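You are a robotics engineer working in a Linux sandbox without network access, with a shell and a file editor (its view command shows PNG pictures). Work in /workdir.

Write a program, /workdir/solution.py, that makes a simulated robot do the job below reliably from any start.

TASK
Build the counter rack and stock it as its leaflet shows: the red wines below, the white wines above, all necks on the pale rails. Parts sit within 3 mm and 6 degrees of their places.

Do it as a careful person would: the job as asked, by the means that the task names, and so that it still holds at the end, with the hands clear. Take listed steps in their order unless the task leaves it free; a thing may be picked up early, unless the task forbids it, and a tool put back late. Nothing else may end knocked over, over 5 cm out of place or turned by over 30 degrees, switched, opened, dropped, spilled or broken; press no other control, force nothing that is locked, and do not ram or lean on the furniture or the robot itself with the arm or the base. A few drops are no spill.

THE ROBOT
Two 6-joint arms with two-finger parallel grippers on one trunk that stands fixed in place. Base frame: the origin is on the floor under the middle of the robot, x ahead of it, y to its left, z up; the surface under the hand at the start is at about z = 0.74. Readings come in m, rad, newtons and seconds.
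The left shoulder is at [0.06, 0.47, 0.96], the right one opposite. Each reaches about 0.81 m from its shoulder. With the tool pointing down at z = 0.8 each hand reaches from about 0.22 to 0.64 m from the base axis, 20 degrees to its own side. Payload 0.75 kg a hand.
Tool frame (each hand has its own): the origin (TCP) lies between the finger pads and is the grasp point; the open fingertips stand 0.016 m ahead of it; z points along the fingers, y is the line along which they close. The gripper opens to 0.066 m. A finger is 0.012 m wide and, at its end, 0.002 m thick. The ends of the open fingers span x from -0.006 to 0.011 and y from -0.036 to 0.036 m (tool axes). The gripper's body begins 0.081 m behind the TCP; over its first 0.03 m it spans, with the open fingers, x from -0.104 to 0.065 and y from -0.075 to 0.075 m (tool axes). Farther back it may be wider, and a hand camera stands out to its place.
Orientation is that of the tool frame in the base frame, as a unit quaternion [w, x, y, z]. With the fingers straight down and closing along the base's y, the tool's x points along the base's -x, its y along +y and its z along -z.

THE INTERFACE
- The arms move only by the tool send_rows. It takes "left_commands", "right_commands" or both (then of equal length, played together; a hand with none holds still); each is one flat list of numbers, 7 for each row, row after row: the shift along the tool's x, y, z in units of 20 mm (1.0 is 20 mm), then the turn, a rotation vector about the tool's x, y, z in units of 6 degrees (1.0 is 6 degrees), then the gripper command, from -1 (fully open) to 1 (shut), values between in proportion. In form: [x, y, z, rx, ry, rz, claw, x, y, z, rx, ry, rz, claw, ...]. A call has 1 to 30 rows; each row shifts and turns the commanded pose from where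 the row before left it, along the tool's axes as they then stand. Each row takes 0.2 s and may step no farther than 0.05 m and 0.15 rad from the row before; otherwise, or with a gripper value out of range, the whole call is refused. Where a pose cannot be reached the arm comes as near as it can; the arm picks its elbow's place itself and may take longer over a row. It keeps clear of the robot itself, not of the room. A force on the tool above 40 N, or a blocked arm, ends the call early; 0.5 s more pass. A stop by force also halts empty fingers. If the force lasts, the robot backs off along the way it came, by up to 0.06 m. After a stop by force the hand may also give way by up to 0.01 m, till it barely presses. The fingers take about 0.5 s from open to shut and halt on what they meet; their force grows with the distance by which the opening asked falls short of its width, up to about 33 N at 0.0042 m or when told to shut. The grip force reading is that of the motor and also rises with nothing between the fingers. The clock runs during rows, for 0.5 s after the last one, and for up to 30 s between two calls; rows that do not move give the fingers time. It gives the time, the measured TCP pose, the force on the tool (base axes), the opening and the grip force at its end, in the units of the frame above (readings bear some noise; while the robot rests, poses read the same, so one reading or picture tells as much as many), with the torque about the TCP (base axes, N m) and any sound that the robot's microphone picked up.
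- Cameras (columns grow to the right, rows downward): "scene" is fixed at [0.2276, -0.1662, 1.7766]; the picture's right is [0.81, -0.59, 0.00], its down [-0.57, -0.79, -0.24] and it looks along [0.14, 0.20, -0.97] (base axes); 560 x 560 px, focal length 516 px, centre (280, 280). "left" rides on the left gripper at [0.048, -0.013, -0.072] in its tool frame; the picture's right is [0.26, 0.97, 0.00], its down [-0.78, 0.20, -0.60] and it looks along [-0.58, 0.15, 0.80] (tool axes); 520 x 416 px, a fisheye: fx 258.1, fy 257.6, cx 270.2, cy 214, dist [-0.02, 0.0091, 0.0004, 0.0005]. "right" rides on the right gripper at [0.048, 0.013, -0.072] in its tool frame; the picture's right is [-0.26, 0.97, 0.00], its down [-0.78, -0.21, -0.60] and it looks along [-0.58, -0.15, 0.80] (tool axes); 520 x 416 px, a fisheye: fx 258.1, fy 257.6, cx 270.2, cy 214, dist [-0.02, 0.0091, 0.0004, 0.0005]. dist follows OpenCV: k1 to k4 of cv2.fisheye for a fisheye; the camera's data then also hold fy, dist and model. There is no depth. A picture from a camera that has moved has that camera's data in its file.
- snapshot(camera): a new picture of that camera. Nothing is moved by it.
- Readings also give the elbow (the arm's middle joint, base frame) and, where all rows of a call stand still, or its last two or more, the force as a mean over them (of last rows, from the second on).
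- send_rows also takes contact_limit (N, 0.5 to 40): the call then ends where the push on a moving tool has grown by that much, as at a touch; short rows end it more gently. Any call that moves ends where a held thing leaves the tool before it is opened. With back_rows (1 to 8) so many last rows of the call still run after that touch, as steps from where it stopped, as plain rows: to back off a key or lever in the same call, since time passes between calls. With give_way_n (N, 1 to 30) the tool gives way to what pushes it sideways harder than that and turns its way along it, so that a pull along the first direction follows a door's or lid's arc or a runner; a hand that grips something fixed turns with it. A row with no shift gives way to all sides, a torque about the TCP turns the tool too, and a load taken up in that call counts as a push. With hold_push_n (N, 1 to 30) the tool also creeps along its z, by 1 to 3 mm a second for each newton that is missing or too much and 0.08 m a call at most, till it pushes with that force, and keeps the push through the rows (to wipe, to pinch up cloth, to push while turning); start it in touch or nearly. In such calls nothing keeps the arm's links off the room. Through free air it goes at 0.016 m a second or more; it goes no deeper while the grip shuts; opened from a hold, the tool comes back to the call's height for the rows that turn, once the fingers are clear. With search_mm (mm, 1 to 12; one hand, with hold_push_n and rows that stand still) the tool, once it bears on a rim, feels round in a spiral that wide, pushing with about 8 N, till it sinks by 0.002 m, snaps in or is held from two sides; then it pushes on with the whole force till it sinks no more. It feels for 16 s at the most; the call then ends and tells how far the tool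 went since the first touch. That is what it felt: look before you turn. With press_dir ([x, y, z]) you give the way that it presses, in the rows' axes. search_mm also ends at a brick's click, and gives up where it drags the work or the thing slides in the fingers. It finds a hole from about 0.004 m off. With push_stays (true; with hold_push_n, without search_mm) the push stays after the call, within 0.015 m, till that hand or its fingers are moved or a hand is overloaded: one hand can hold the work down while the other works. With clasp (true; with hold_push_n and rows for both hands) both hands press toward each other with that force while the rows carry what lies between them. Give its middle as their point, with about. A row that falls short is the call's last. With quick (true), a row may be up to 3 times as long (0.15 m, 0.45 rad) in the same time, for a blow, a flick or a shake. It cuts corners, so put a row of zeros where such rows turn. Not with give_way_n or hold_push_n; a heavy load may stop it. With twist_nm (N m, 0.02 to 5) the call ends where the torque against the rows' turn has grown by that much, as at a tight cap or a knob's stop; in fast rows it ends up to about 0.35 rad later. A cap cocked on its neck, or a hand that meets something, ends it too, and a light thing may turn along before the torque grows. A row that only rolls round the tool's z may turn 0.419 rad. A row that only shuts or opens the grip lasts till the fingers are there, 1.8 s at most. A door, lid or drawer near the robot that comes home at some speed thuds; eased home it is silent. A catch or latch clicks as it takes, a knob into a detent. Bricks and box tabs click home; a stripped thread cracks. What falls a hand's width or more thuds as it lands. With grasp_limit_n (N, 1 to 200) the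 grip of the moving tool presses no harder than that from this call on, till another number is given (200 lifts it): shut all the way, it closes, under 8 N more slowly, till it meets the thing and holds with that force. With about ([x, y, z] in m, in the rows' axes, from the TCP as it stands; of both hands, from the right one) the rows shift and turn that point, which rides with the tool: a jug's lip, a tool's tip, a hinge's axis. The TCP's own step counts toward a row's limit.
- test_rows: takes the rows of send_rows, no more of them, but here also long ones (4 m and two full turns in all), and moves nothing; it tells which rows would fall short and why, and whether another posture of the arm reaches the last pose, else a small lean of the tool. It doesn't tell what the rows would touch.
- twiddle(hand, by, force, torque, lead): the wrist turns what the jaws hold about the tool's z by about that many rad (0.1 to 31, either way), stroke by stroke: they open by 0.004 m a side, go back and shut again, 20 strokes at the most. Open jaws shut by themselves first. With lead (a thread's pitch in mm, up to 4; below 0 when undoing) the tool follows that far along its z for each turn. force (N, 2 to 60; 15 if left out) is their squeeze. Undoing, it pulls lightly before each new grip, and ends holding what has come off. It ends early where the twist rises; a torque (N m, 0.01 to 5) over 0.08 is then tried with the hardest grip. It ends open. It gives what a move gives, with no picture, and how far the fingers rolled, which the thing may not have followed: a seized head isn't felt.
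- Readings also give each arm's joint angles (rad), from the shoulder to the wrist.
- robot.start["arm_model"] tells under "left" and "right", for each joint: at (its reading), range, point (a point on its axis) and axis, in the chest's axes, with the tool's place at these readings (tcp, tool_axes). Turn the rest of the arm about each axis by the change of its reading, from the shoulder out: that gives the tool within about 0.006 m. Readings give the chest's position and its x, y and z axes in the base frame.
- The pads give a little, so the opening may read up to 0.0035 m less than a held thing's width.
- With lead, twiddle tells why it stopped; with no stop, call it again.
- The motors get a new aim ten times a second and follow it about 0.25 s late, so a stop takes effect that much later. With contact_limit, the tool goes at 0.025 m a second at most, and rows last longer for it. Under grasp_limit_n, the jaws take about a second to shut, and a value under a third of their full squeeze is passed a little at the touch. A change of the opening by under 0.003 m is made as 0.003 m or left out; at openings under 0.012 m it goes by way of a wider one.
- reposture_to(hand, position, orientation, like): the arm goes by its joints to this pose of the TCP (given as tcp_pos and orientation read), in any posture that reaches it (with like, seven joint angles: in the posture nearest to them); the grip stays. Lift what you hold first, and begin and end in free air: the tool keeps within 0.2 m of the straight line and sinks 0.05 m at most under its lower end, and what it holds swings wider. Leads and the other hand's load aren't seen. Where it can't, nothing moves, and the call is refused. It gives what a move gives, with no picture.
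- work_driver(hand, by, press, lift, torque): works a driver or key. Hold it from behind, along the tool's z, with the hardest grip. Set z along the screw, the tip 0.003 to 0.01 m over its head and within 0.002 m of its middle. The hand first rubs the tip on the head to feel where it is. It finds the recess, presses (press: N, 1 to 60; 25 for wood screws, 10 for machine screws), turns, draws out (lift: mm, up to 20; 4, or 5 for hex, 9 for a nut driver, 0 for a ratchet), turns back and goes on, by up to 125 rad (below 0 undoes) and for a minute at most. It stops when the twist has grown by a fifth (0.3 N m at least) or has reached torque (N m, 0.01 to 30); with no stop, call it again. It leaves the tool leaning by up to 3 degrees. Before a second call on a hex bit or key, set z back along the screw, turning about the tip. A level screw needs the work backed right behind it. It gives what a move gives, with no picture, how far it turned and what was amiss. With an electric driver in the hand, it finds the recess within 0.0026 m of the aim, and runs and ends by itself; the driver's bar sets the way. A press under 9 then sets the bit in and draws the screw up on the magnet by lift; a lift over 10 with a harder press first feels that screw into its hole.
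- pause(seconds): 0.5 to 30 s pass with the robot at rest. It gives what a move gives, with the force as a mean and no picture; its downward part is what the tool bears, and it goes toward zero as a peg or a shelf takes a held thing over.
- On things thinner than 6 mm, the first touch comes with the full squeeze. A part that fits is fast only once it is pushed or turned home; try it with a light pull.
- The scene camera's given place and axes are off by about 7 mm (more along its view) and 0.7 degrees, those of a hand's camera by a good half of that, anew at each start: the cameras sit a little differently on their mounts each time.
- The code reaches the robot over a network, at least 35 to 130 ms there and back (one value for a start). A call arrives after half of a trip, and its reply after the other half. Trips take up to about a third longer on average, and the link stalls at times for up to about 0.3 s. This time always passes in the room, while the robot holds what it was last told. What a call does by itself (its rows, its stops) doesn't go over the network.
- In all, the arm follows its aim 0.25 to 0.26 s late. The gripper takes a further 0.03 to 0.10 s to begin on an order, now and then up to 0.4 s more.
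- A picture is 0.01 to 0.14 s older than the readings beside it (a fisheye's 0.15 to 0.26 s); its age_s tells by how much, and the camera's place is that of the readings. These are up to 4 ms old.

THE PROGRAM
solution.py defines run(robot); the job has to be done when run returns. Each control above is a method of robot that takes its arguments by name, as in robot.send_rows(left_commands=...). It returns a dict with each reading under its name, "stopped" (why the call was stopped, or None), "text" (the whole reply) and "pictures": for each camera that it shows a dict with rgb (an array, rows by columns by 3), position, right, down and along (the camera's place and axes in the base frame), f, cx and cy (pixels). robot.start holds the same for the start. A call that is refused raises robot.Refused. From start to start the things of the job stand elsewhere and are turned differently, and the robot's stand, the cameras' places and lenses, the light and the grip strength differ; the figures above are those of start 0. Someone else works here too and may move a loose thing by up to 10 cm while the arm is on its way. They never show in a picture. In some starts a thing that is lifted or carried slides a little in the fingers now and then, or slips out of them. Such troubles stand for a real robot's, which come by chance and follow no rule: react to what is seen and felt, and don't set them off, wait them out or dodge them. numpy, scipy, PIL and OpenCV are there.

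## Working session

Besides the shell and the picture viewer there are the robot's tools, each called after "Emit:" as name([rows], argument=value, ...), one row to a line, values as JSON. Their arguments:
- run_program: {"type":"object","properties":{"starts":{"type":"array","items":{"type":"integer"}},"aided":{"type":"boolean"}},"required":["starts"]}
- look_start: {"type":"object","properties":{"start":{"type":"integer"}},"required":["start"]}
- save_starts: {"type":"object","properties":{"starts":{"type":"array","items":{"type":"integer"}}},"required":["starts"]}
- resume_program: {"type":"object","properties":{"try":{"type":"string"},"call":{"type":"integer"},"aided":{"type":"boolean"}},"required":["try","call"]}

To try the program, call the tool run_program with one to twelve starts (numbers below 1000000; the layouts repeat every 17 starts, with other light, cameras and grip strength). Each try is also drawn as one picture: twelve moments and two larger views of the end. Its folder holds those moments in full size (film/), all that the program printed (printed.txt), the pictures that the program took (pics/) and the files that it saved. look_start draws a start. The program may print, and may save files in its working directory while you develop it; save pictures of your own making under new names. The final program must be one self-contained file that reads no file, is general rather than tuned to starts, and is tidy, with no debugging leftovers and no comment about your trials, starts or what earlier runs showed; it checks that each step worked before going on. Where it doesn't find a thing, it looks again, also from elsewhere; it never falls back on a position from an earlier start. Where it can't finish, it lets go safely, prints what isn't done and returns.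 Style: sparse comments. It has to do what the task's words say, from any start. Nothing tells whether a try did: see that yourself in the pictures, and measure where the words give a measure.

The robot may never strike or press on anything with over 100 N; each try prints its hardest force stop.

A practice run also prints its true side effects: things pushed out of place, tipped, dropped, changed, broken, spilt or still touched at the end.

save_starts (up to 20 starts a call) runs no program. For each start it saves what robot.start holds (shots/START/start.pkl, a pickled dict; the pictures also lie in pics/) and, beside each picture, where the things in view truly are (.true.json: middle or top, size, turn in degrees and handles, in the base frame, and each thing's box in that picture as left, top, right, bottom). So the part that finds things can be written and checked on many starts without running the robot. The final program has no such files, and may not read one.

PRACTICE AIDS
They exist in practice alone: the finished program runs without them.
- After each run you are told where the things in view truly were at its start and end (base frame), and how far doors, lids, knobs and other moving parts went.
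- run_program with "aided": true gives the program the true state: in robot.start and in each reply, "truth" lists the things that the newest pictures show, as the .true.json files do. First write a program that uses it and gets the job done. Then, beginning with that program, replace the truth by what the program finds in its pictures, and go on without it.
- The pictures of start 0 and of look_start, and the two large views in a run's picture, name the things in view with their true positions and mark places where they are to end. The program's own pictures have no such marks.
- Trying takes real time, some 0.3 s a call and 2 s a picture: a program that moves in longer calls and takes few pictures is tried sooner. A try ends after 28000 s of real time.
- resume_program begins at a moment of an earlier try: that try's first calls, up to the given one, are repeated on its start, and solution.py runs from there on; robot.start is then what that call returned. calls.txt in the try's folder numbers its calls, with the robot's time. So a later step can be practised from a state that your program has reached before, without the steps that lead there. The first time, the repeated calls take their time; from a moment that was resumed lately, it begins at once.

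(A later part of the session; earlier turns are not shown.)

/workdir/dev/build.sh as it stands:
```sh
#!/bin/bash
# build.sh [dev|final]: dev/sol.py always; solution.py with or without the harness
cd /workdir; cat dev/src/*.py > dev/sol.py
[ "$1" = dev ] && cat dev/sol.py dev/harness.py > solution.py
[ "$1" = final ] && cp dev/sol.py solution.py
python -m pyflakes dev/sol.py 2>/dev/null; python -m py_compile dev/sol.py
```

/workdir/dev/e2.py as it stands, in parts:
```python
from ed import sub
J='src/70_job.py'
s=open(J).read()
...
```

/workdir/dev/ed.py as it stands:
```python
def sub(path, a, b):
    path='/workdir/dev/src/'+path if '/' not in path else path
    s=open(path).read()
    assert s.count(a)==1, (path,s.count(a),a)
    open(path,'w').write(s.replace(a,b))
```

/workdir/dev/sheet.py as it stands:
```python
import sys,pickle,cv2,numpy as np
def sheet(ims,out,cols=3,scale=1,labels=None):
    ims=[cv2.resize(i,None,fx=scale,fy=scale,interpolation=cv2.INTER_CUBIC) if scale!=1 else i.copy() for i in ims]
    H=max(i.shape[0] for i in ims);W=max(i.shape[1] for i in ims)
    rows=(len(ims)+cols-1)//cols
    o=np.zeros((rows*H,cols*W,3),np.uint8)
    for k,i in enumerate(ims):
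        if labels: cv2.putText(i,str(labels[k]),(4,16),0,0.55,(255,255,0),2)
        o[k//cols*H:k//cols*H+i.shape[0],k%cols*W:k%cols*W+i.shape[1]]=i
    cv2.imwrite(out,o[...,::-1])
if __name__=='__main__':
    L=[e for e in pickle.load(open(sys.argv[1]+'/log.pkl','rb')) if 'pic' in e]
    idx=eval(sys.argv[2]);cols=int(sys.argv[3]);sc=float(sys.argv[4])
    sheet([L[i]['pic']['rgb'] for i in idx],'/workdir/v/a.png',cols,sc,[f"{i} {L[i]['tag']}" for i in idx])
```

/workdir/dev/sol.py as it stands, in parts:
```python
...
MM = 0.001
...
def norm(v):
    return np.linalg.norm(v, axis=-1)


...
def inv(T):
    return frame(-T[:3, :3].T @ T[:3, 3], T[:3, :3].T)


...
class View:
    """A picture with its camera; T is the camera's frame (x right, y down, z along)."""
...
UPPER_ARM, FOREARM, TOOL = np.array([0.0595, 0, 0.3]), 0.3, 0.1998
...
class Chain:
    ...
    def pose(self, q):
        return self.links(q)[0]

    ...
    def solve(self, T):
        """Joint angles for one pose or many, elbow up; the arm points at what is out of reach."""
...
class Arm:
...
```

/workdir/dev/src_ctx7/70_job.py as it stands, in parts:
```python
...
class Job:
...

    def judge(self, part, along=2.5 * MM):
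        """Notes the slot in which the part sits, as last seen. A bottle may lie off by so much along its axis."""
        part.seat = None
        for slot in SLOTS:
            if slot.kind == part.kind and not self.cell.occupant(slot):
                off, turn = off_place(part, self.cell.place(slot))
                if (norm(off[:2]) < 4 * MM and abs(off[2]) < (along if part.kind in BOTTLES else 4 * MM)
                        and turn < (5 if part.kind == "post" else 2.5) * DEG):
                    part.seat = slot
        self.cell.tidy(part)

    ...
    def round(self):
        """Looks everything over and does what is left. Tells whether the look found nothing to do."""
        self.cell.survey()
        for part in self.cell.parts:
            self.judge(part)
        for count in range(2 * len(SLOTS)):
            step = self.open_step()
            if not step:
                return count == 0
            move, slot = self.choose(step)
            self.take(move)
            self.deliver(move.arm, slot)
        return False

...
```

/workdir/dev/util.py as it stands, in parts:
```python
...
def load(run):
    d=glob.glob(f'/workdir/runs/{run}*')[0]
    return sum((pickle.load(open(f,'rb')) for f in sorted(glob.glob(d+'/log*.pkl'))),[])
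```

View /workdir/runs/027_start65/film.png

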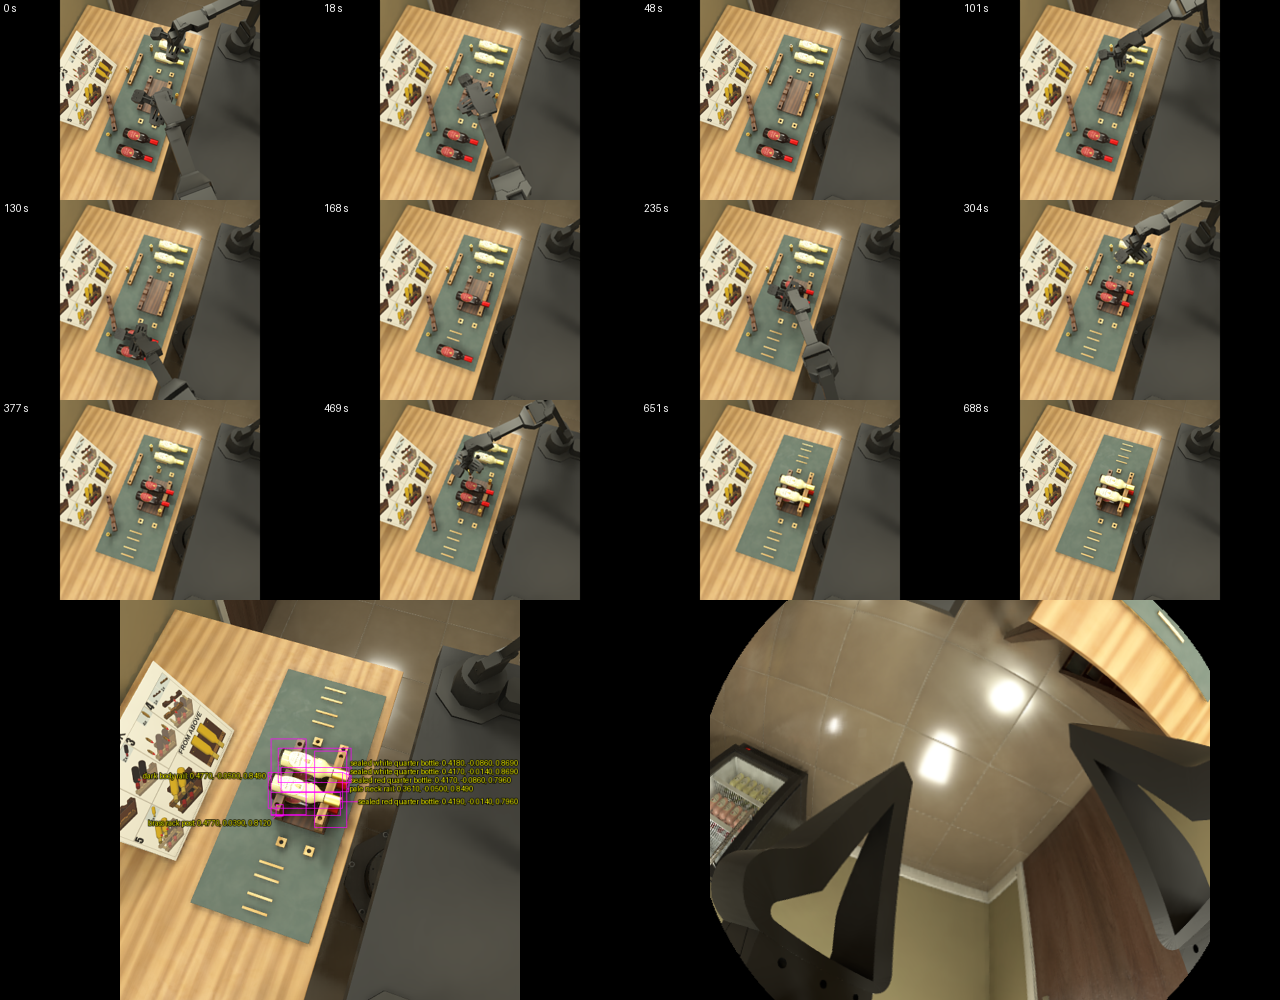

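```bash
cd /workdir/dev && cat > /tmp/e.py <<'EOF'
from ed import sub
sub('70_job.py','''    def judge(self, part, along=2.5 * MM):''','''    def judge(self, part, along):''')
sub('70_job.py','''            self.judge(part)
''','''            self.judge(part, (3.5 if part.seat else 2) * MM)
''')
EOF
PYTHONPATH=. python /tmp/e.py && ./build.sh dev; grep -B6 -A3 TROUBLE ../runs/027_start55/trace.txt | cut -c1-250;  grep -B4 -A6 TROUBLE ../runs/027_start66/trace.txt | cut -c1-250; grep -h -E "SURVEY" ../runs/027_start{55,66}/trace.txt | cut -c1-250; rm ../runs/027_*/log*.pkl
```

```text
 408.9 look 138 c331 l 0.3s d[-1.6 -0.8 1.0][-0.0 0.1 -0.1] board 0.69 base 0.43/245 focus 0.62/321 moved[-0.8 0.2 -0.4] err[-1.1 -0.5 -0.4] tilt 0
 408.9 JUDGE dark [-0.6 0.4 -0.4] 0.1 deg seated
 408.9 TAKE pale right cost 0.4 [0.567 -0.263 0.764] -> [0.364 -0.052 0.849] grip [0 4 11] tool z [0.00 0.00 -1.00] x [0.06 -1.00 -0.00] 
 416.6    follow 29 miss [0.7 -1.4 0.9] [-4 -0 -3 -2 6 -9] F [8 6 2] w 36.4
 422.4    follow 21 miss [3.4 0.8 -0.8] [-0 7 -10 -3 -7 0] F [5 2 3] w 35.2
 422.4 look 139 c335 r 0.8s d[3.0 0.4 -3.6][0.2 1.2 0.1] board 0.66 base 0.00/0 focus 0.34/212 moved[24.6 22.7 -0.0] err[4.8 -72.5 -0.0] tilt 0
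 422.4 TROUBLE the pale part is not where it should be
 422.4 FREE HANDS
 424.7 grip 50.2 -> 50.0
 426.9    follow 7 miss [-0.3 -0.1 0.1] [0 1 -2 -1 4 -2] F [2 1 -6] w 50.0
 214.8 look 50 c130 r 0.2s d[-0.1 0.8 0.3][0.1 -0.0 0.1] board 0.58 base 0.62/185 focus 0.66/95 moved[-0.3 0.2 0.0] err[-0.3 0.2 0.5] tilt 0
 216.3    follow 1 miss [-0.5 -0.1 -0.7] [0 2 0 2 1 -8] F [-1 -0 4] w 30.4
 216.3   settled [-0.5 -0.1 -0.7]
 217.7 grip 0.0 -> 17.2
 220.4 TROUBLE the post part has slipped out
 220.4 FREE HANDS
 221.8 grip 19.3 -> 19.1
 224.1    follow 7 miss [-0.2 -0.7 -1.5] [-0 2 3 -1 -2 5] F [1 -0 -7] w 19.1
 228.8    follow 18 miss [-1.1 2.1 -0.7] [1 -4 6 2 3 -3] F [5 -3 -2] w 19.1
 234.4    follow 23 miss [-1.0 -0.9 -1.2] [-2 -2 8 -2 -10 4] F [-4 5 -1] w 63.7
 237.4    follow 9 miss [0.7 0.7 -0.7] [2 2 -1 -0 1 -0] F [-8 8 -1] w 63.7
  47.3 SURVEY 10 wh[416 -297 776] re[417 194 775] wh[416 -385 776] re[417 282 776] pa[569 -262 765] da[602 147 766] po[515 -219 786] po[403 130 785] po[472 94 785] po[288 12 775]
 469.6 SURVEY 10 wh[416 -297 776] re[420 -87 796] wh[416 -385 776] re[419 -16 796] da[478 -52 849] po[362 -141 812] po[363 37 812] po[478 37 812] po[479 -141 813] pa[586 -169 764]
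 649.9 SURVEY 10 wh[419 -87 869] re[421 -87 796] wh[418 -16 869] re[420 -16 796] da[478 -52 849] po[363 -140 813] po[362 37 812] po[477 38 812] po[478 -140 813] pa[363 -52 849]
  49.5 SURVEY 10 wh[404 -284 775] re[403 206 776] wh[404 -372 776] re[404 295 776] pa[583 -72 765] da[589 177 765] po[290 23 786] po[291 99 785] po[486 116 786] po[312 -214 785]
 266.9 SURVEY 10 wh[403 -284 776] re[407 -75 796] wh[403 -372 776] re[406 -3 796] pa[583 -71 764] da[590 178 764] po[290 23 785] po[291 99 785] po[487 116 785] po[332 -247 759]
 753.5 SURVEY 10 wh[405 -75 869] re[409 -73 796] wh[405 -3 869] re[407 -4 796] pa[350 -39 849] da[465 -39 849] po[465 -128 813] po[350 50 812] po[465 50 812] po[350 -127 812]
```

Emit:
run_program(starts=[69,70,71,56,57,58,61,62], aided=true)

```text
start 69: the program ran to its end; ended at 797 s after 626 calls; force stops 0; side effects: none; picture: runs/028_start69/film.png
truly, at the start (base frame, m): brass rack post middle [0.494, 0.045, 0.785], turned -85.0 degrees; brass rack post middle [0.525, -0.128, 0.785], turned 118.0 degrees; brass rack post middle [0.391, 0.293, 0.775], turned -27.0 degrees; brass rack post middle [0.386, -0.287, 0.785], turned 99.0 degrees; pale neck rail middle [0.658, -0.201, 0.751], turned -96.0 degrees; dark body rail middle [0.56, 0.118, 0.764], turned -95.0 degrees; sealed red quarter bottle middle [0.415, 0.145, 0.775], turned 90.0 degrees; sealed red quarter bottle middle [0.415, 0.233, 0.775], turned 90.0 degrees; sealed white quarter bottle middle [0.415, -0.345, 0.775], turned 90.0 degrees; sealed white quarter bottle middle [0.415, -0.433, 0.775], turned 90.0 degrees; bottle rack base middle [0.419, -0.1, 0.77], turned -90.0 degrees; counter rack work board middle [0.459, -0.1, 0.751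], turned -90.0 degrees
truly, at the end (base frame, m): brass rack post middle [0.362, -0.011, 0.812], turned 36.0 degrees; brass rack post middle [0.477, -0.189, 0.812], turned -134.0 degrees; pale neck rail middle [0.362, -0.101, 0.849], turned -90.0 degrees; dark body rail middle [0.477, -0.1, 0.849], turned -90.0 degrees; sealed red quarter bottle middle [0.418, -0.136, 0.796], turned 90.0 degrees; sealed red quarter bottle middle [0.418, -0.064, 0.796], turned 90.0 degrees; sealed white quarter bottle middle [0.417, -0.136, 0.869], turned 90.0 degrees; sealed white quarter bottle middle [0.417, -0.064, 0.869], turned 90.0 degrees; chocolate carton middle [0.384, 0.645, 0.75], turned -90.0 degrees; sealed tea tin middle [0.504, 0.645, 0.751], turned -90.0 degrees
the dark part is not where it should be
the rack is built and stocked
sim 797 s, real 938 s, looks 269, troubles 1

start 70: the program ran to its end; ended at 588 s after 486 calls; force stops 0; side effects: none; picture: runs/028_start70/film.png
truly, at the start (base frame, m): brass rack post middle [0.265, -0.104, 0.785], turned -17.0 degrees; brass rack post middle [0.36, -0.295, 0.785], turned -77.0 degrees; brass rack post middle [0.569, -0.088, 0.785], turned 31.0 degrees; brass rack post middle [0.501, -0.481, 0.785], turned -153.0 degrees; pale neck rail middle [0.562, -0.327, 0.764], turned 95.0 degrees; dark body rail middle [0.534, -0.025, 0.764], turned -90.0 degrees; sealed red quarter bottle middle [0.365, 0.095, 0.775], turned 90.0 degrees; sealed red quarter bottle middle [0.365, 0.183, 0.775], turned 90.0 degrees; sealed white quarter bottle middle [0.365, -0.395, 0.775], turned 90.0 degrees; sealed white quarter bottle middle [0.365, -0.483, 0.775], turned 90.0 degrees; bottle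 rack base middle [0.369, -0.15, 0.77], turned -90.0 degrees; counter rack work board middle [0.409, -0.15, 0.751], turned -90.0 degrees; counter rack leaflet middle [0.77, -0.05, 0.873], turned -105.0 degrees
truly, at the end (base frame, m): brass rack post middle [0.427, -0.061, 0.812], turned 89.0 degrees; brass rack post middle [0.312, -0.061, 0.812], turned -70.0 degrees; pale neck rail middle [0.312, -0.15, 0.849], turned 90.0 degrees; dark body rail middle [0.427, -0.15, 0.849], turned -90.0 degrees; sealed red quarter bottle middle [0.367, -0.186, 0.796], turned 90.0 degrees; sealed red quarter bottle middle [0.368, -0.114, 0.796], turned 90.0 degrees; sealed white quarter bottle middle [0.367, -0.186, 0.869], turned 90.0 degrees; sealed white quarter bottle middle [0.368, -0.114, 0.869], turned 90.0 degrees; chocolate carton middle [0.334, 0.595, 0.75], turned -90.0 degrees; sealed tea tin middle [0.454, 0.595, 0.751], turned -90.0 degrees
the rack is built and stocked
sim 588 s, real 737 s, looks 209, troubles 0

start 71: the program ran to its end; ended at 813 s after 584 calls; force stops 0; side effects: none; picture: runs/028_start71/film.png
truly, at the start (base frame, m): brass rack post middle [0.598, 0.184, 0.785], turned 130.0 degrees; brass rack post middle [0.586, -0.413, 0.785], turned -38.0 degrees; brass rack post middle [0.361, -0.187, 0.785], turned -8.0 degrees; brass rack post middle [0.351, -0.044, 0.785], turned -156.0 degrees; pale neck rail middle [0.634, -0.225, 0.764], turned -90.0 degrees; dark body rail middle [0.634, 0.025, 0.764], turned -90.0 degrees; sealed red quarter bottle middle [0.465, 0.145, 0.775], turned 90.0 degrees; sealed red quarter bottle middle [0.465, 0.233, 0.775], turned 90.0 degrees; sealed white quarter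 bottle middle [0.465, -0.345, 0.775], turned 90.0 degrees; sealed white quarter bottle middle [0.465, -0.433, 0.775], turned 90.0 degrees; bottle rack base middle [0.469, -0.1, 0.77], turned -90.0 degrees; counter rack work board middle [0.509, -0.1, 0.751], turned -90.0 degrees
truly, at the end (base frame, m): brass rack post middle [0.413, -0.012, 0.812], turned 97.0 degrees; brass rack post middle [0.528, -0.19, 0.812], turned -103.0 degrees; brass rack post middle [0.528, -0.012, 0.812], turned -85.0 degrees; pale neck rail middle [0.413, -0.1, 0.849], turned -90.0 degrees; dark body rail middle [0.527, -0.1, 0.849], turned -90.0 degrees; sealed red quarter bottle middle [0.471, -0.065, 0.796], turned 90.0 degrees; sealed red quarter bottle middle [0.469, -0.137, 0.796], turned 90.0 degrees; sealed white quarter bottle middle [0.468, -0.136, 0.869], turned 90.0 degrees; sealed white quarter bottle middle [0.468, -0.064, 0.869], turned 90.0 degrees; chocolate carton middle [0.434, 0.645, 0.75], turned -90.0 degrees; sealed tea tin middle [0.554, 0.645, 0.751], turned -90.0 degrees
the right arm was stopped: the held thing left the tool
the rack is built and stocked
sim 813 s, real 924 s, looks 244, troubles 1

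start 56: the program ran to its end; ended at 610 s after 463 calls; force stops 0; side effects: none; picture: runs/028_start56/film.png
truly, at the start (base frame, m): brass rack post middle [0.386, 0.321, 0.749], turned 173.0 degrees; brass rack post middle [0.499, -0.061, 0.785], turned -108.0 degrees; brass rack post middle [0.476, 0.047, 0.785], turned 136.0 degrees; brass rack post middle [0.433, -0.265, 0.785], turned -105.0 degrees; pale neck rail middle [0.56, -0.198, 0.764], turned -112.0 degrees; dark body rail middle [0.532, 0.188, 0.764], turned 75.0 degrees; sealed red quarter bottle middle [0.365, 0.145, 0.775], turned 90.0 degrees; sealed red quarter bottle middle [0.365, 0.233, 0.775], turned 90.0 degrees; sealed white quarter bottle middle [0.365, -0.345, 0.775], turned 90.0 degrees; sealed white quarter bottle middle [0.365, -0.433, 0.775], turned 90.0 degrees; bottle rack base middle [0.369, -0.1, 0.77], turned -90.0 degrees; counter rack work board middle [0.409, -0.1, 0.751], turned -90.0 degrees; counter rack leaflet middle [0.754, -0.034, 0.873], turned -86.0 degrees
truly, at the end (base frame, m): brass rack post middle [0.312, -0.011, 0.812], turned -102.0 degrees; brass rack post middle [0.427, -0.189, 0.812], turned -35.0 degrees; brass rack post middle [0.427, -0.011, 0.812], turned 105.0 degrees; brass rack post middle [0.312, -0.189, 0.812], turned -104.0 degrees; pale neck rail middle [0.312, -0.1, 0.849], turned -90.0 degrees; dark body rail middle [0.427, -0.1, 0.849], turned 90.0 degrees; sealed red quarter bottle middle [0.367, -0.136, 0.796], turned 90.0 degrees; sealed red quarter bottle middle [0.368, -0.064, 0.796], turned 90.0 degrees; sealed white quarter bottle middle [0.368, -0.136, 0.869], turned 90.0 degrees; sealed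 white quarter bottle middle [0.368, -0.064, 0.869], turned 90.0 degrees; chocolate carton middle [0.334, 0.645, 0.75], turned -90.0 degrees; sealed tea tin middle [0.454, 0.645, 0.751], turned -90.0 degrees
the rack is built and stocked
sim 609 s, real 712 s, looks 197, troubles 0

start 57: the program ran to its end; ended at 561 s after 435 calls; force stops 0; side effects: none; picture: runs/028_start57/film.png
truly, at the start (base frame, m): brass rack post middle [0.537, 0.329, 0.785], turned -44.0 degrees; brass rack post middle [0.286, -0.002, 0.775], turned -156.0 degrees; brass rack post middle [0.37, -0.14, 0.785], turned 24.0 degrees; brass rack post middle [0.637, -0.166, 0.775], turned 108.0 degrees; pale neck rail middle [0.584, -0.125, 0.764], turned -90.0 degrees; dark body rail middle [0.64, 0.029, 0.76], turned 95.0 degrees; sealed red quarter bottle middle [0.415, 0.245, 0.775], turned 90.0 degrees; sealed red quarter bottle middle [0.415, 0.333, 0.775], turned 90.0 degrees; sealed white quarter bottle middle [0.415, -0.245, 0.775], turned 90.0 degrees; sealed white quarter bottle middle [0.415, -0.333, 0.775], turned 90.0 degrees; bottle rack base middle [0.419, 0.0, 0.77], turned -90.0 degrees; counter rack work board middle [0.459, 0.0, 0.751], turned -90.0 degrees
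truly, at the end (base frame, m): brass rack post middle [0.362, 0.089, 0.812], turned -85.0 degrees; brass rack post middle [0.477, 0.089, 0.812], turned -50.0 degrees; brass rack post middle [0.477, -0.089, 0.812], turned 171.0 degrees; pale neck rail middle [0.362, 0.0, 0.849], turned -90.0 degrees; dark body rail middle [0.477, 0.0, 0.849], turned 90.0 degrees; sealed red quarter bottle middle [0.417, 0.036, 0.796], turned 90.0 degrees; sealed red quarter bottle middle [0.417, -0.036, 0.796], turned 90.0 degrees; sealed white quarter bottle middle [0.418, -0.036, 0.869], turned 90.0 degrees; sealed white quarter bottle middle [0.418, 0.036, 0.869], turned 90.0 degrees; chocolate carton middle [0.384, 0.745, 0.75], turned -90.0 degrees; sealed tea tin middle [0.504, 0.745, 0.751], turned -90.0 degrees
the rack is built and stocked
sim 561 s, real 626 s, looks 184, troubles 0

start 58: the program ran to its end; ended at 698 s after 585 calls; force stops 2, the hardest at 40 N; side effects: none; picture: runs/028_start58/film.png
truly, at the start (base frame, m): brass rack post middle [0.27, -0.07, 0.785], turned -159.0 degrees; brass rack post middle [0.5, -0.279, 0.785], turned -174.0 degrees; brass rack post middle [0.266, -0.169, 0.785], turned 2.0 degrees; brass rack post middle [0.49, -0.026, 0.785], turned 12.0 degrees; pale neck rail middle [0.582, -0.354, 0.763], turned -65.0 degrees; dark body rail middle [0.581, -0.042, 0.762], turned 100.0 degrees; sealed red quarter bottle middle [0.365, 0.095, 0.775], turned 90.0 degrees; sealed red quarter bottle middle [0.365, 0.183, 0.775], turned 90.0 degrees; sealed white quarter bottle middle [0.365, -0.395, 0.775], turned 90.0 degrees; sealed white quarter bottle middle [0.365, -0.483, 0.775], turned 90.0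 degrees; bottle rack base middle [0.369, -0.15, 0.77], turned -90.0 degrees; counter rack work board middle [0.409, -0.15, 0.751], turned -90.0 degrees; counter rack leaflet middle [0.776, -0.031, 0.873], turned -83.0 degrees
truly, at the end (base frame, m): brass rack post middle [0.312, -0.061, 0.812], turned -55.0 degrees; brass rack post middle [0.427, -0.061, 0.812], turned 84.0 degrees; pale neck rail middle [0.311, -0.15, 0.849], turned 90.0 degrees; dark body rail middle [0.427, -0.15, 0.849], turned 90.0 degrees; sealed red quarter bottle middle [0.368, -0.186, 0.796], turned 90.0 degrees; sealed red quarter bottle middle [0.367, -0.114, 0.796], turned 90.0 degrees; sealed white quarter bottle middle [0.368, -0.186, 0.869], turned 90.0 degrees; sealed white quarter bottle middle [0.367, -0.114, 0.869], turned 90.0 degrees; chocolate carton middle [0.334, 0.595, 0.75], turned -90.0 degrees; sealed tea tin middle [0.454, 0.595, 0.751], turned -90.0 degrees
the left arm was stopped: the force on the tool passed its limit at 40 N (the readings are from after the stop)
the left arm was stopped: the force on the tool passed its limit at 40 N (the readings are from after the stop)
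the rack is built and stocked
sim 698 s, real 863 s, looks 249, troubles 2

start 61: the program ran to its end; ended at 641 s after 482 calls; force stops 0; side effects: none; picture: runs/028_start61/film.png
truly, at the start (base frame, m): brass rack post middle [0.38, 0.143, 0.785], turned -14.0 degrees; brass rack post middle [0.548, -0.083, 0.785], turned 86.0 degrees; brass rack post middle [0.564, 0.234, 0.785], turned -51.0 degrees; brass rack post middle [0.308, -0.065, 0.785], turned -21.0 degrees; pale neck rail middle [0.609, -0.216, 0.764], turned -55.0 degrees; dark body rail middle [0.593, 0.101, 0.764], turned -84.0 degrees; sealed red quarter bottle middle [0.415, 0.195, 0.775], turned 90.0 degrees; sealed red quarter bottle middle [0.415, 0.283, 0.775], turned 90.0 degrees; sealed white quarter bottle middle [0.415, -0.295, 0.775], turned 90.0 degrees; sealed white quarter bottle middle [0.415, -0.383, 0.775], turned 90.0 degrees; bottle rack base middle [0.419, -0.05, 0.77], turned -90.0 degrees; counter rack work board middle [0.459, -0.05, 0.751], turned -90.0 degrees
truly, at the end (base frame, m): brass rack post middle [0.362, 0.039, 0.812], turned -30.0 degrees; brass rack post middle [0.477, -0.138, 0.812], turned 158.0 degrees; brass rack post middle [0.477, 0.04, 0.812], turned -58.0 degrees; brass rack post middle [0.362, -0.139, 0.812], turned -149.0 degrees; pale neck rail middle [0.362, -0.049, 0.849], turned 90.0 degrees; dark body rail middle [0.477, -0.049, 0.849], turned -90.0 degrees; sealed red quarter bottle middle [0.419, -0.085, 0.796], turned 90.0 degrees; sealed red quarter bottle middle [0.418, -0.014, 0.796], turned 90.0 degrees; sealed white quarter bottle middle [0.418, -0.085, 0.869], turned 90.0 degrees; sealed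 white quarter bottle middle [0.417, -0.013, 0.869], turned 90.0 degrees; chocolate carton middle [0.384, 0.695, 0.75], turned -90.0 degrees; sealed tea tin middle [0.504, 0.695, 0.751], turned -90.0 degrees
the rack is built and stocked
sim 640 s, real 739 s, looks 201, troubles 0

start 62: the program ran to its end; ended at 1100 s after 497 calls; force stops 0; side effects: rack post on the floor; picture: runs/028_start62/film.png
truly, at the start (base frame, m): brass rack post middle [0.359, -0.165, 0.785], turned 31.0 degrees; brass rack post middle [0.549, 0.017, 0.785], turned -39.0 degrees; brass rack post middle [0.431, 0.131, 0.785], turned -95.0 degrees; brass rack post middle [0.361, -0.421, 0.749], turned -10.0 degrees; pale neck rail middle [0.543, -0.183, 0.764], turned -120.0 degrees; dark body rail middle [0.546, 0.228, 0.764], turned 73.0 degrees; sealed red quarter bottle middle [0.365, 0.245, 0.775], turned 90.0 degrees; sealed red quarter bottle middle [0.365, 0.333, 0.775], turned 90.0 degrees; sealed white quarter bottle middle [0.365, -0.245, 0.775], turned 90.0 degrees; sealed white quarter bottle middle [0.365, -0.333, 0.775], turned 90.0 degrees; bottle rack base middle [0.369, 0.0, 0.77], turned -90.0 degrees; counter rack work board middle [0.409, 0.0, 0.751], turned -90.0 degrees; counter rack leaflet middle [0.739, 0.059, 0.873], turned -91.0 degrees
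truly, at the end (base frame, m): brass rack post middle [0.114, -0.191, 0.009], turned -166.0 degrees; brass rack post middle [0.427, 0.089, 0.812], turned -96.0 degrees; brass rack post middle [0.312, 0.089, 0.812], turned -54.0 degrees; brass rack post middle [0.427, -0.089, 0.812], turned -65.0 degrees; pale neck rail middle [0.543, -0.183, 0.764], turned -120.0 degrees; dark body rail middle [0.546, 0.228, 0.764], turned 73.0 degrees; sealed red quarter bottle middle [0.367, 0.036, 0.796], turned 90.0 degrees; sealed red quarter bottle middle [0.367, -0.036, 0.796], turned 90.0 degrees; sealed white quarter bottle middle [0.365, -0.245, 0.776], turned 90.0 degrees; sealed white quarter bottle middle [0.365, -0.333, 0.776], turned 90.0 degrees; chocolate carton middle [0.334, 0.745, 0.75], turned -90.0 degrees; sealed tea tin middle [0.454, 0.745, 0.751], turned -90.0 degrees
the right arm was stopped: the held thing left the tool
the right arm was stopped: the held thing left the tool
a post part is not to be found
a post part is not to be found
a post part is not to be found
a post part is not to be found
a post part is not to be found
a post part is not to be found
a post part is not to be found
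a post part is not to be found
a post part is not to be found
a post part is not to be found
a post part is not to be found
a post part is not to be found
not done, still to be set: post, pale, dark, white, white
sim 1100 s, real 1089 s, looks 201, troubles 14
```

```bash
cd /workdir/runs && grep -E "TAKE|PUT|TROUBLE|TEXT|STOPPED|grip " 028_start62/trace.txt | cut -c1-200 | head -50 | tail -32; grep -B5 -A1 "STOPPED" 028_start62/trace.txt | cut -c1-220; grep SURVEY 028_start62/trace.txt | head -3 | cut -c1-250
```

```text
 226.0 grip 0.0 -> 16.9
 228.6 PUT slot cost 0.2 [0.430 0.086 0.813] tool z [-0.18 -0.47 -0.86]
 254.3 grip 31.9 -> 32.0
 256.5 TAKE post left cost 0.3 [0.434 0.128 0.786] -> [0.315 0.086 0.813] grip [3 0 13] tool z [-0.01 -0.10 -0.99] x [0.10 0.99 -0.10] 
 267.1 grip 0.0 -> 16.9
 269.7 PUT slot cost 0.1 [0.316 0.086 0.813] tool z [0.06 -0.08 -0.99]
 288.3 grip 31.9 -> 32.0
 290.5 TAKE post right cost 0.2 [0.362 -0.168 0.786] -> [0.317 -0.093 0.813] grip [3 0 13] tool z [0.09 0.06 -0.99] x [-0.84 -0.53 -0.10] 
 309.5 grip 0.0 -> 17.2
 312.1 PUT slot cost 0.1 [0.316 -0.092 0.813] tool z [0.04 0.10 -0.99]
 314.2 STOPPED stopped in row 4 (right hand): the held thing left the tool; the commanded pose is now the measured one
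 314.2 TROUBLE the right arm was stopped: the held thing left the tool
 315.6 grip 15.0 -> 15.1
 360.2 TAKE post right cost 9.5 [0.334 -0.142 0.764] -> [0.316 -0.092 0.813] grip [-10 0 13] tool z [-0.36 0.22 -0.90] x [-0.56 0.72 0.40] 
 399.6 grip 0.0 -> 16.1
 402.2 PUT slot cost 1.0 [0.316 -0.092 0.813] tool z [-0.54 0.71 -0.44]
 407.4 STOPPED stopped in row 20 (right hand): the held thing left the tool; the commanded pose is now the measured one
 407.4 TROUBLE the right arm was stopped: the held thing left the tool
 408.8 TEXT heard: thud, thud
 408.8 grip 15.0 -> 15.1
 452.6 TROUBLE a post part is not to be found
 509.9 TROUBLE a post part is not to be found
 566.8 TROUBLE a post part is not to be found
 622.8 TROUBLE a post part is not to be found
 679.6 TROUBLE a post part is not to be found
 742.2 TROUBLE a post part is not to be found
 803.4 TROUBLE a post part is not to be found
 860.7 TROUBLE a post part is not to be found
 921.1 TROUBLE a post part is not to be found
 980.9 TROUBLE a post part is not to be found
1042.6 TROUBLE a post part is not to be found
1100.0 TROUBLE a post part is not to be found
 308.1   settled [-0.7 -0.2 0.5]
 309.5 grip 0.0 -> 17.2
 312.1    follow 9 miss [0.0 1.4 0.6] [1 0 -3 3 1 -7] F [2 2 -7] w 17.2
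 312.1 look 92 c228 r 0.2s d[-0.3 -0.6 0.2][0.0 -0.0 -0.0] board 0.70 base 0.76/213 held 0.69/84 slid[-0.3 -0.2 -0.2][1.5 0.6 0.5] err[-0.7 -0.2 -0.4] tilt 1
 312.1 PUT slot cost 0.1 [0.316 -0.092 0.813] tool z [0.04 0.10 -0.99]
 314.2 STOPPED stopped in row 4 (right hand): the held thing left the tool; the commanded pose is now the measured one
 314.2 TROUBLE the right arm was stopped: the held thing left the tool
--
 398.2   settled [0.9 1.5 5.8]
 399.6 grip 0.0 -> 16.1
 402.2    follow 9 miss [0.4 -1.2 -4.5] [1 8 2 -8 -8 -11] F [2 3 -9] w 15.9
 402.2 look 104 c265 r 0.2s d[-0.5 0.2 -0.2][0.0 -0.1 0.1] board 0.64 base 0.61/217 held 0.67/59 slid[-1.5 0.2 2.1][-0.6 -1.6 0.4] err[0.0 -0.3 -0.5] tilt 91
 402.2 PUT slot cost 1.0 [0.316 -0.092 0.813] tool z [-0.54 0.71 -0.44]
 407.4 STOPPED stopped in row 20 (right hand): the held thing left the tool; the commanded pose is now the measured one
 407.4 TROUBLE the right arm was stopped: the held thing left the tool
  49.1 SURVEY 10 re[370 242 776] wh[370 -248 776] wh[370 -336 776] re[369 330 775] pa[547 -186 765] da[550 225 764] po[435 128 785] po[363 -168 786] po[553 14 785] po[365 -424 749]
 360.2 SURVEY 10 re[372 33 796] wh[369 -248 776] wh[369 -336 776] re[371 -39 796] pa[547 -187 764] da[550 225 764] po[316 86 812] po[431 86 812] po[431 -92 812] po[334 -142 764]
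 452.6 SURVEY 9 re[372 33 796] wh[371 -248 776] wh[370 -336 776] re[372 -39 796] pa[547 -186 763] da[550 225 764] po[316 87 813] po[431 86 813] po[431 -92 813]
```

```bash
cd /workdir/runs && grep -B9 -A6 "STOPPED" 028_start58/trace.txt | cut -c1-220; echo; grep -E "TAKE red|JUDGE red|TROUBLE" 028_start71/trace.txt | cut -c1-200
```

```text
   3.2 STOPPED stopped in row 12 (left hand): the force on the tool passed its limit at 40 N (the readings are from after the stop); the commanded pose is now the measured one
   3.2 TROUBLE the left arm was stopped: the force on the tool passed its limit at 40 N (the readings are from after the stop)
   3.2 FREE HANDS
   5.0 STOPPED stopped in row 5 (left hand): the force on the tool passed its limit at 40 N (the readings are from after the stop); the commanded pose is now the measured one
   5.0 TROUBLE the left arm was stopped: the force on the tool passed its limit at 40 N (the readings are from after the stop)
   5.0 FREE HANDS
  10.6    follow 21 miss [-3.3 -1.1 -1.4] [24 -18 21 -24 -15 24] F [6 5 3] w 65.9
  13.7    follow 11 miss [1.1 2.6 -1.5] [8 -2 7 2 -3 3] F [7 -6 4] w 65.9
  22.0    follow 26 miss [0.7 3.2 -0.9] [2 -7 16 5 -3 0] F [-8 17 -6] w 65.9
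  24.5    follow 7 miss [1.9 2.4 0.1] [4 6 -14 3 17 3] F [-6 8 -0] w 65.9

 125.4 TAKE red left cost 8.4 [0.475 0.240 0.776] -> [0.476 -0.057 0.796] grip [-7 -4 -19] tool z [0.31 -0.44 -0.84] x [-0.95 -0.15 -0.27] 
 170.0 JUDGE red [0.0 -0.0 1.6] 0.0 deg seated
 170.0 TAKE red right cost 1.0 [0.475 -0.057 0.796] -> [0.477 -0.129 0.796] grip [-5 1 -21] tool z [0.21 0.14 -0.97] x [-0.98 0.03 -0.21] 
 210.1 JUDGE red [-0.0 0.0 -0.7] 0.0 deg seated
 210.1 TAKE red left cost 8.4 [0.475 0.156 0.776] -> [0.477 -0.057 0.796] grip [-7 -4 -19] tool z [0.30 -0.45 -0.84] x [-0.95 -0.13 -0.27] 
 254.2 JUDGE red [-0.0 -0.0 2.7] 0.0 deg NOT SEATED
 254.2 TAKE red right cost 5.2 [0.474 -0.057 0.796] -> [0.477 -0.057 0.796] grip [-5 -1 -20] tool z [0.41 -0.13 -0.90] x [-0.91 -0.06 -0.40] 
 299.3 JUDGE red [-0.0 -0.0 -1.3] 0.0 deg seated
 454.1 TROUBLE the right arm was stopped: the held thing left the tool
 498.8 JUDGE red [-0.2 -0.0 -3.3] 0.3 deg seated
 498.8 JUDGE red [-0.4 -0.2 -1.3] 0.2 deg seated
 813.1 JUDGE red [0.0 -0.2 -3.0] 0.2 deg seated
 813.1 JUDGE red [-0.1 -1.1 -2.2] 0.2 deg seated
```

View /workdir/runs/028_start58/film.png

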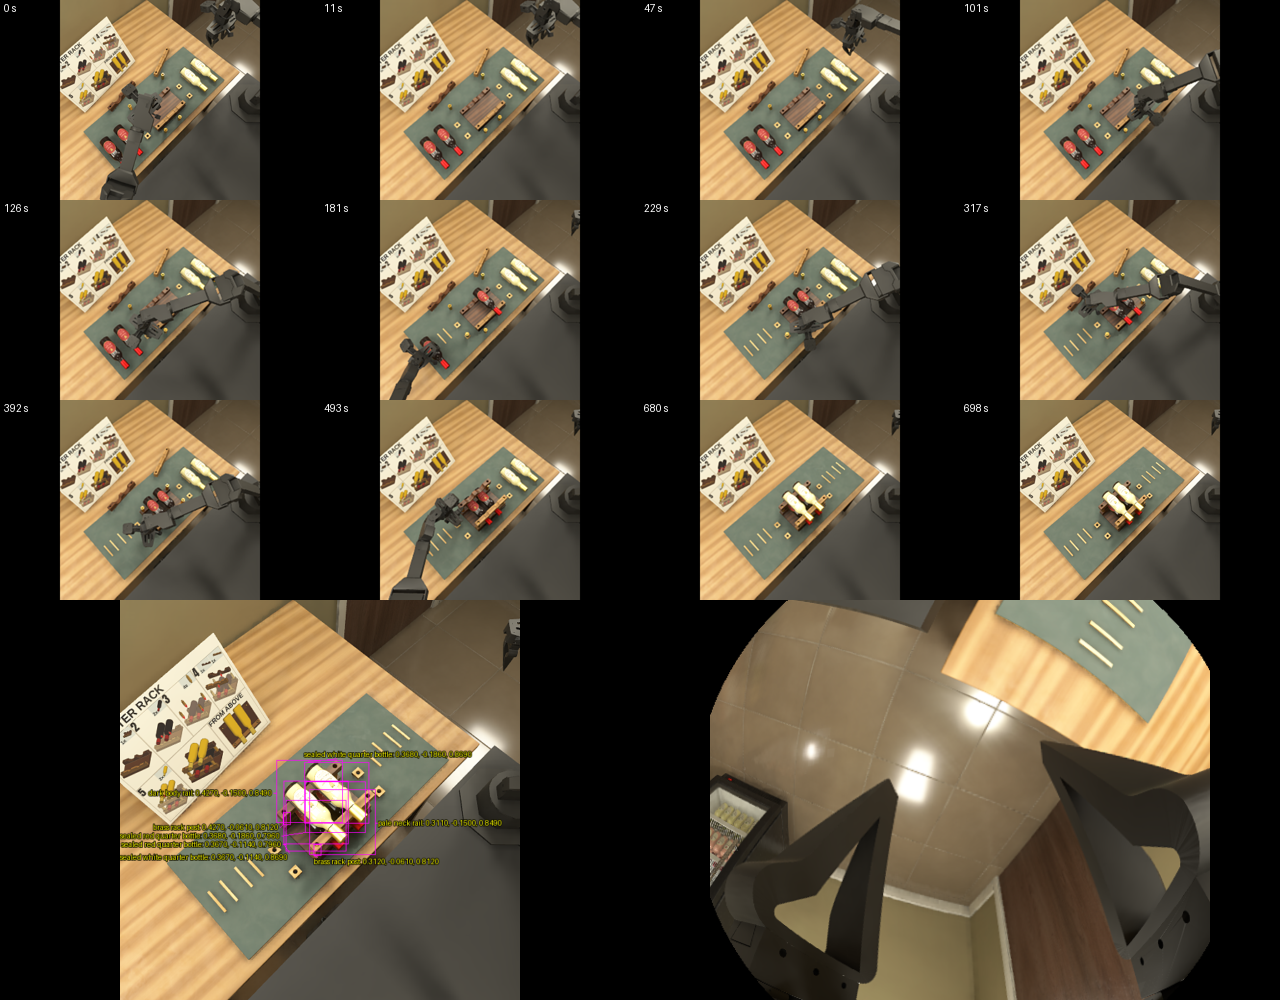

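```bash
cd /workdir/runs && ls 028_start58 028_start58/pics | head -30; head -12 028_start58/calls.txt | cut -c1-300; sed -n 1,30p 028_start58/trace.txt | cut -c1-200 | tail -22; awk '$1>=254.2 && $1<=300' 028_start71/trace.txt | grep -E "look|OFF|grip|PUT" | cut -c1-230 | tail -22
```

```text
028_start58:
calls.txt
film
film.png
log00.pkl
log01.pkl
log02.pkl
log03.pkl
log04.pkl
moves.pkl
pics
printed.txt
solution.py
trace.txt

028_start58/pics:
000_left.json
000_left.png
000_right.json
000_right.png
000_scene.json
000_scene.png
001_scene.json
001_scene.png
002_left.json
002_left.png
003_right.json
003_right.png
005_scene.json
005_scene.png
1 0.1 s snapshot
2 0.2 s snapshot
3 0.3 s snapshot
4 3.2 s send_rows
5 3.3 s snapshot
6 3.3 s snapshot
7 3.4 s snapshot
8 5.0 s send_rows
9 5.1 s snapshot
10 5.2 s snapshot
11 5.3 s snapshot
12 10.6 s send_rows
  22.0    follow 26 miss [0.7 3.2 -0.9] [2 -7 16 5 -3 0] F [-8 17 -6] w 65.9
  24.5    follow 7 miss [1.9 2.4 0.1] [4 6 -14 3 17 3] F [-6 8 -0] w 65.9
  27.0    follow 7 miss [1.9 1.1 2.9] [3 -4 -2 1 -3 5] F [8 -6 -2] w 65.9
  29.2    follow 6 miss [0.2 0.4 -0.8] [1 2 -0 -1 1 2] F [12 -10 -0] w 65.9
  29.2 look 0 c16 l 0.2s d[9.2 -12.4 0.1][0.7 -4.5 -0.3] board 0.63 base 0.67/398
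  29.2 look 1 c18 l 0.1s d[-0.6 0.2 0.1][-0.2 -0.3 -0.6] board 0.49 base 0.69/287
  29.2 look 2 c20 l 0.1s d[1.6 -0.2 0.3][0.1 -0.3 -0.2] board 0.68 base 0.00/0
  29.2 look 3 c22 l 0.1s d[0.3 1.7 -1.3][-0.0 -0.2 -0.2] board 0.59 base 0.77/187
  35.1    follow 19 miss [0.1 -1.6 1.0] [-6 -6 2 2 1 -2] F [7 5 4] w 65.9
  39.5    follow 17 miss [-1.3 -3.4 -0.7] [-5 -8 12 -0 -2 -6] F [-7 -6 -2] w 65.9
  42.0    follow 7 miss [1.5 -0.4 2.0] [-1 1 -8 -3 4 4] F [-10 -3 -2] w 65.9
  44.7    follow 8 miss [-1.3 -0.6 1.4] [-1 -3 -2 -0 9 6] F [8 -1 -2] w 65.9
  47.0    follow 6 miss [0.2 -1.2 -1.4] [-5 6 -1 2 1 -10] F [11 0 0] w 65.9
  47.0 look 4 c25 r 0.2s d[7.9 -2.2 0.9][-0.1 2.1 -3.7] board 0.58 base 0.74/522
  47.0 look 5 c27 r 0.1s d[-0.4 -1.8 0.9][0.3 -0.3 -0.1] board 0.61 base 0.69/253
  47.0 look 6 c29 r 0.1s d[2.0 1.5 2.8][0.2 -0.0 -0.1] board 0.59 base 0.00/0
  47.0 look 7 c31 r 0.1s d[1.8 -0.5 -1.0][0.4 0.0 0.1] board 0.56 base 0.79/176
  51.0    follow 10 miss [-0.2 1.8 -0.7] [-1 -4 6 7 -1 -2] F [6 -6 3] w 65.9
  51.0 in rack pale 0.27
  51.0 in rack post 0.32
  51.0 in rack post 0.31
  51.0 SURVEY 10 re[374 92 776] wh[374 -398 776] wh[374 -486 776] re[374 181 775] da[589 -45 762] pa[590 -356 763] po[498 -29 785] po[275 -171 786] po[508 -282 786] po[279 -74 785]
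 273.6 look 75 c181 r 0.3s d[-0.1 0.1 -0.1][0.1 0.1 -0.0] board 0.70 base 0.64/64 focus 0.50/125 moved[1.5 0.8 0.5] err[0.1 0.5 0.9] tilt 90
 278.4 grip 0.0 -> 50.6
 283.5 look 76 c187 r 0.2s d[-0.2 0.5 0.1][0.1 0.0 -0.0] board 0.73 base 0.69/109 held 0.59/118 slid[0.7 -0.1 -0.5][1.0 -0.4 -0.1] err[-0.0 -0.2 0.9] tilt 90
 283.5 PUT slot cost 2.3 [0.477 -0.058 0.796] tool z [0.41 -0.11 -0.90]
 285.8 look 77 c189 r 0.3s d[0.1 -0.3 0.2][-0.1 -0.1 -0.0] board 0.74 base 0.70/81 held 0.57/119 slid[-0.2 0.1 -0.1][-0.1 0.0 0.0] err[0.2 0.0 1.6] tilt 90
 285.8   OFF [2.9 1.1 35.1 2.9 1.0 34.8] miss 1.4 turn 0.1 aside [2.2 0.0]
 289.0 look 78 c191 r 0.2s d[-0.1 -0.4 0.4][-0.0 0.0 0.1] board 0.71 base 0.71/53 held 0.54/124 slid[-0.3 0.1 0.3][0.1 0.0 0.2] err[0.4 -0.0 0.7] tilt 90
 289.0   OFF [2.1 0.0 16.0 2.1 -0.1 16.2] miss 0.1 turn 0.1 aside [2.2 0.0]
 290.2 look 79 c193 r 0.2s d[-0.1 -0.1 -0.7][-0.1 0.0 -0.0] board 0.68 base 0.70/55 held 0.53/121 slid[0.0 -0.1 -0.0][-0.0 0.2 -0.0] err[0.0 0.6 1.1] tilt 90
 290.2   OFF [1.7 -0.3 11.0 1.7 -0.4 12.0] miss 0.7 turn 0.5 aside [2.2 0.0]
 291.6 look 80 c195 r 0.2s d[-0.8 -0.5 -0.5][-0.2 0.2 0.1] board 0.71 base 0.67/54 held 0.50/121 slid[-0.1 -0.0 0.0][0.1 0.1 0.1] err[-0.1 -0.4 0.9] tilt 90
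 291.6   OFF [1.5 -0.7 5.7 1.5 -0.2 6.9] miss 1.1 turn 0.6 aside [2.2 0.0]
 292.8 look 81 c197 r 0.2s d[1.0 0.9 0.3][0.3 -0.3 -0.1] board 0.73 base 0.68/49 held 0.48/118 slid[0.5 -0.1 -0.3][-0.1 -0.1 -0.3] err[0.4 0.6 1.4] tilt 90
 292.8   OFF [2.0 0.7 3.5 2.0 0.4 4.1] miss 0.7 turn 0.3 aside [2.2 0.0]
 294.1 look 82 c199 r 0.2s d[0.5 0.2 0.5][0.1 -0.1 -0.0] board 0.74 base 0.71/48 held 0.49/117 slid[-0.0 -0.0 -0.1][-0.2 0.1 0.2] err[0.3 -0.2 1.1] tilt 90
 294.1   OFF [3.0 0.6 1.5 3.0 1.0 1.5] miss 1.4 turn 0.2 aside [2.2 0.0]
 295.4 look 83 c201 r 0.3s d[0.1 -0.3 -0.1][-0.1 -0.0 0.1] board 0.74 base 0.67/48 held 0.47/117 slid[-0.1 0.0 -0.1][0.0 0.4 0.1] err[0.5 0.6 0.6] tilt 90
 295.4   OFF [3.1 0.1 0.8 3.1 1.0 1.3] miss 1.6 turn 0.5 aside [2.2 0.0]
 297.1 grip 64.0 -> 63.7
 299.3 look 84 c204 r 0.3s d[-0.1 -0.1 0.0][0.1 0.1 -0.0] board 0.74 base 0.72/170 focus 0.53/118 moved[1.8 -0.2 1.1] err[-0.8 0.0 0.7] tilt 90
 299.3 look 85 c205 r 0.2s d[0.0 -0.1 -0.0][0.0 -0.0 0.0] board 0.73 base 0.72/169 focus 0.50/117 moved[-0.6 -0.1 0.0] err[-1.5 -0.0 -0.4] tilt 90
 299.3 TAKE post right cost 1.0 [0.508 -0.254 0.786] -> [0.536 -0.004 0.813] grip [-0 0 14] tool z [0.34 -0.22 -0.91] x [-0.76 0.50 -0.41] 
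```

```bash
cd /workdir/runs && ls 028_start58/pics | head -24 | tr '\n' ' '; for f in 000_left 002_left 006_left 010_left 000_right; do python -c "
import json,sys;d=json.load(open('028_start58/pics/$f.json'));print('$f',d['position'],d['along'])"; done; cd ../dev; python - <<'EOF'
from util import *
M=pickle.load(open('/workdir/runs/028_start58/moves.pkl','rb'))
for m in M[:3]: print(m['arm'],m['before'],m['goal'],m['q'])
rows=[]
for f in glob.glob('/workdir/shots/*/start.pkl'):
    s=pickle.load(open(f,'rb'))
    rows.append((s['left_joint angles'][3],s['right_joint angles'][3],int(f.split('/')[-2]),s['left_tcp_pos'],s['right_tcp_pos']))
for r in sorted(rows)[:8]: print(r)
for r in sorted(rows,key=lambda r:r[1])[:4]: print(r)
EOF
```

```text
000_left.json 000_left.png 000_right.json 000_right.png 000_scene.json 000_scene.png 001_scene.json 001_scene.png 002_left.json 002_left.png 003_right.json 003_right.png 005_scene.json 005_scene.png 006_left.json 006_left.png 007_right.json 007_right.png 009_scene.json 009_scene.png 010_left.json 010_left.png 011_right.json 011_right.png 000_left [0.3032, -0.0304, 1.039] [0.5743, 0.1557, -0.8037]
002_left [0.3032, -0.0304, 1.039] [0.5743, 0.1557, -0.8037]
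006_left [0.4823, 0.1865, 1.0901] [0.4409, 0.3242, -0.8369]
010_left [0.5129, 0.2647, 1.1056] [0.4077, 0.341, -0.8471]
000_right [0.3087, -0.4499, 1.1443] [0.5659, -0.1553, -0.8098]
left [-0.34   0.946  0.14  -0.009  2.189 -0.639] [ 0.8    -0.2907  1.9438  0.      1.4885  0.    ] [ 0.824 -0.309  1.965 -0.024  1.473  0.024]
right [ 0.03  -0.202  1.759 -0.003  1.602  0.026] [-0.8    -0.2907  1.9438 -0.      1.4885 -0.    ] [-0.792 -0.293  1.951  0.002  1.485  0.003]
left [ 0.824 -0.309  1.965 -0.024  1.473  0.024] [-1.1023  0.6511  0.865  -0.0346  1.7056 -0.4074] [-1.1    0.644  0.881 -0.03   1.703 -0.407]
(0.522, 1.74, 126, [0.3515, -0.0057, 0.9648], [0.3579, -0.3898, 1.0625])
(0.565, 1.854, 7, [0.2878, -0.0007, 1.0389], [0.3849, -0.4557, 1.0049])
(0.62, 1.812, 2, [0.3515, 0.0011, 0.9651], [0.3686, -0.37, 1.0213])
(0.625, 1.578, 138, [0.2879, 0.0048, 1.0401], [0.3965, -0.354, 1.0592])
(0.665, 1.489, 104, [0.3514, 0.0158, 0.9888], [0.4005, -0.3213, 1.0663])
(0.675, 2.03, 109, [0.2854, -0.0296, 0.9649], [0.3343, -0.4211, 0.9986])
(0.864, 1.656, 121, [0.2867, 0.0265, 1.0361], [0.3121, -0.3137, 1.0976])
(0.948, 1.553, 3, [0.3474, 0.0544, 1.0017], [0.3619, -0.2667, 1.0568])
(1.438, 1.018, 136, [0.328, 0.129, 0.9884], [0.2769, -0.08, 1.0869])
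(1.377, 1.059, 108, [0.3871, 0.1531, 0.9666], [0.2763, -0.083, 1.0811])
(1.442, 1.147, 16, [0.3585, 0.2142, 1.0524], [0.278, -0.0766, 1.0522])
(1.368, 1.201, 117, [0.388, 0.1518, 0.967], [0.333, -0.1171, 1.0427])
```

Emit:
save_starts(starts=[58])

```text
shots/58: start.pkl, pics/000_scene.true.json, pics/000_right.true.json, pics/000_left.true.json
```

```bash
cd /workdir/dev; python - <<'EOF'
from util import *
s=pickle.load(open('/workdir/shots/58/start.pkl','rb'))
print(s['left_joint angles'],s['left_tcp_pos'],s['left_force'],s['left_elbow'],s['arm_model']['left']['range'])
class Rb:
    start=s
a=Arm(Rb,'left');print(a.q,a.aim)
for n in('006','010'):
    d=json.load(open(f'/workdir/runs/028_start58/pics/{n}_left.json'));d['rgb']=np.zeros((416,520,3),np.uint8)
    T=View(d).T@inv(a.mount);print(a.chain.solve(T),norm(T[:3,3]-TOOL*T[:3,2]-a.chain.shoulder))
print(norm(a.chain.pose(a.q)[:3,3]-TOOL*a.chain.pose(a.q)[:3,2]-a.chain.shoulder),norm(UPPER_ARM)+FOREARM)
EOF
```

```text
[1.031, 1.031, 0.0, 0.187, 0.002, 1.934, 1.026] [0.3511, -0.0174, 0.9665] [0.4, -0.6, 0.2] [0.2082, 0.223, 1.063] [[-3.05433, 3.05433], [-1.81514, 1.22173], [0.0, 0.0], [0.03491, 3.10669], [-3.05433, 3.05433], [-1.8326, 2.19911], [-3.05433, 3.05433]]
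[-1.031  1.031  0.187 -0.002  1.934 -1.026] [-1.031   1.0072  0.1856 -0.002   1.934  -1.026 ]
[-0.5089  0.9086  0.2671 -0.0017  2.0906 -0.7302] 0.6054581227051821
[-0.3453  0.8831  0.2649 -0.0098  2.1231 -0.6391] 0.6054819581687014
0.6058376517378782 0.6058435057345504
```

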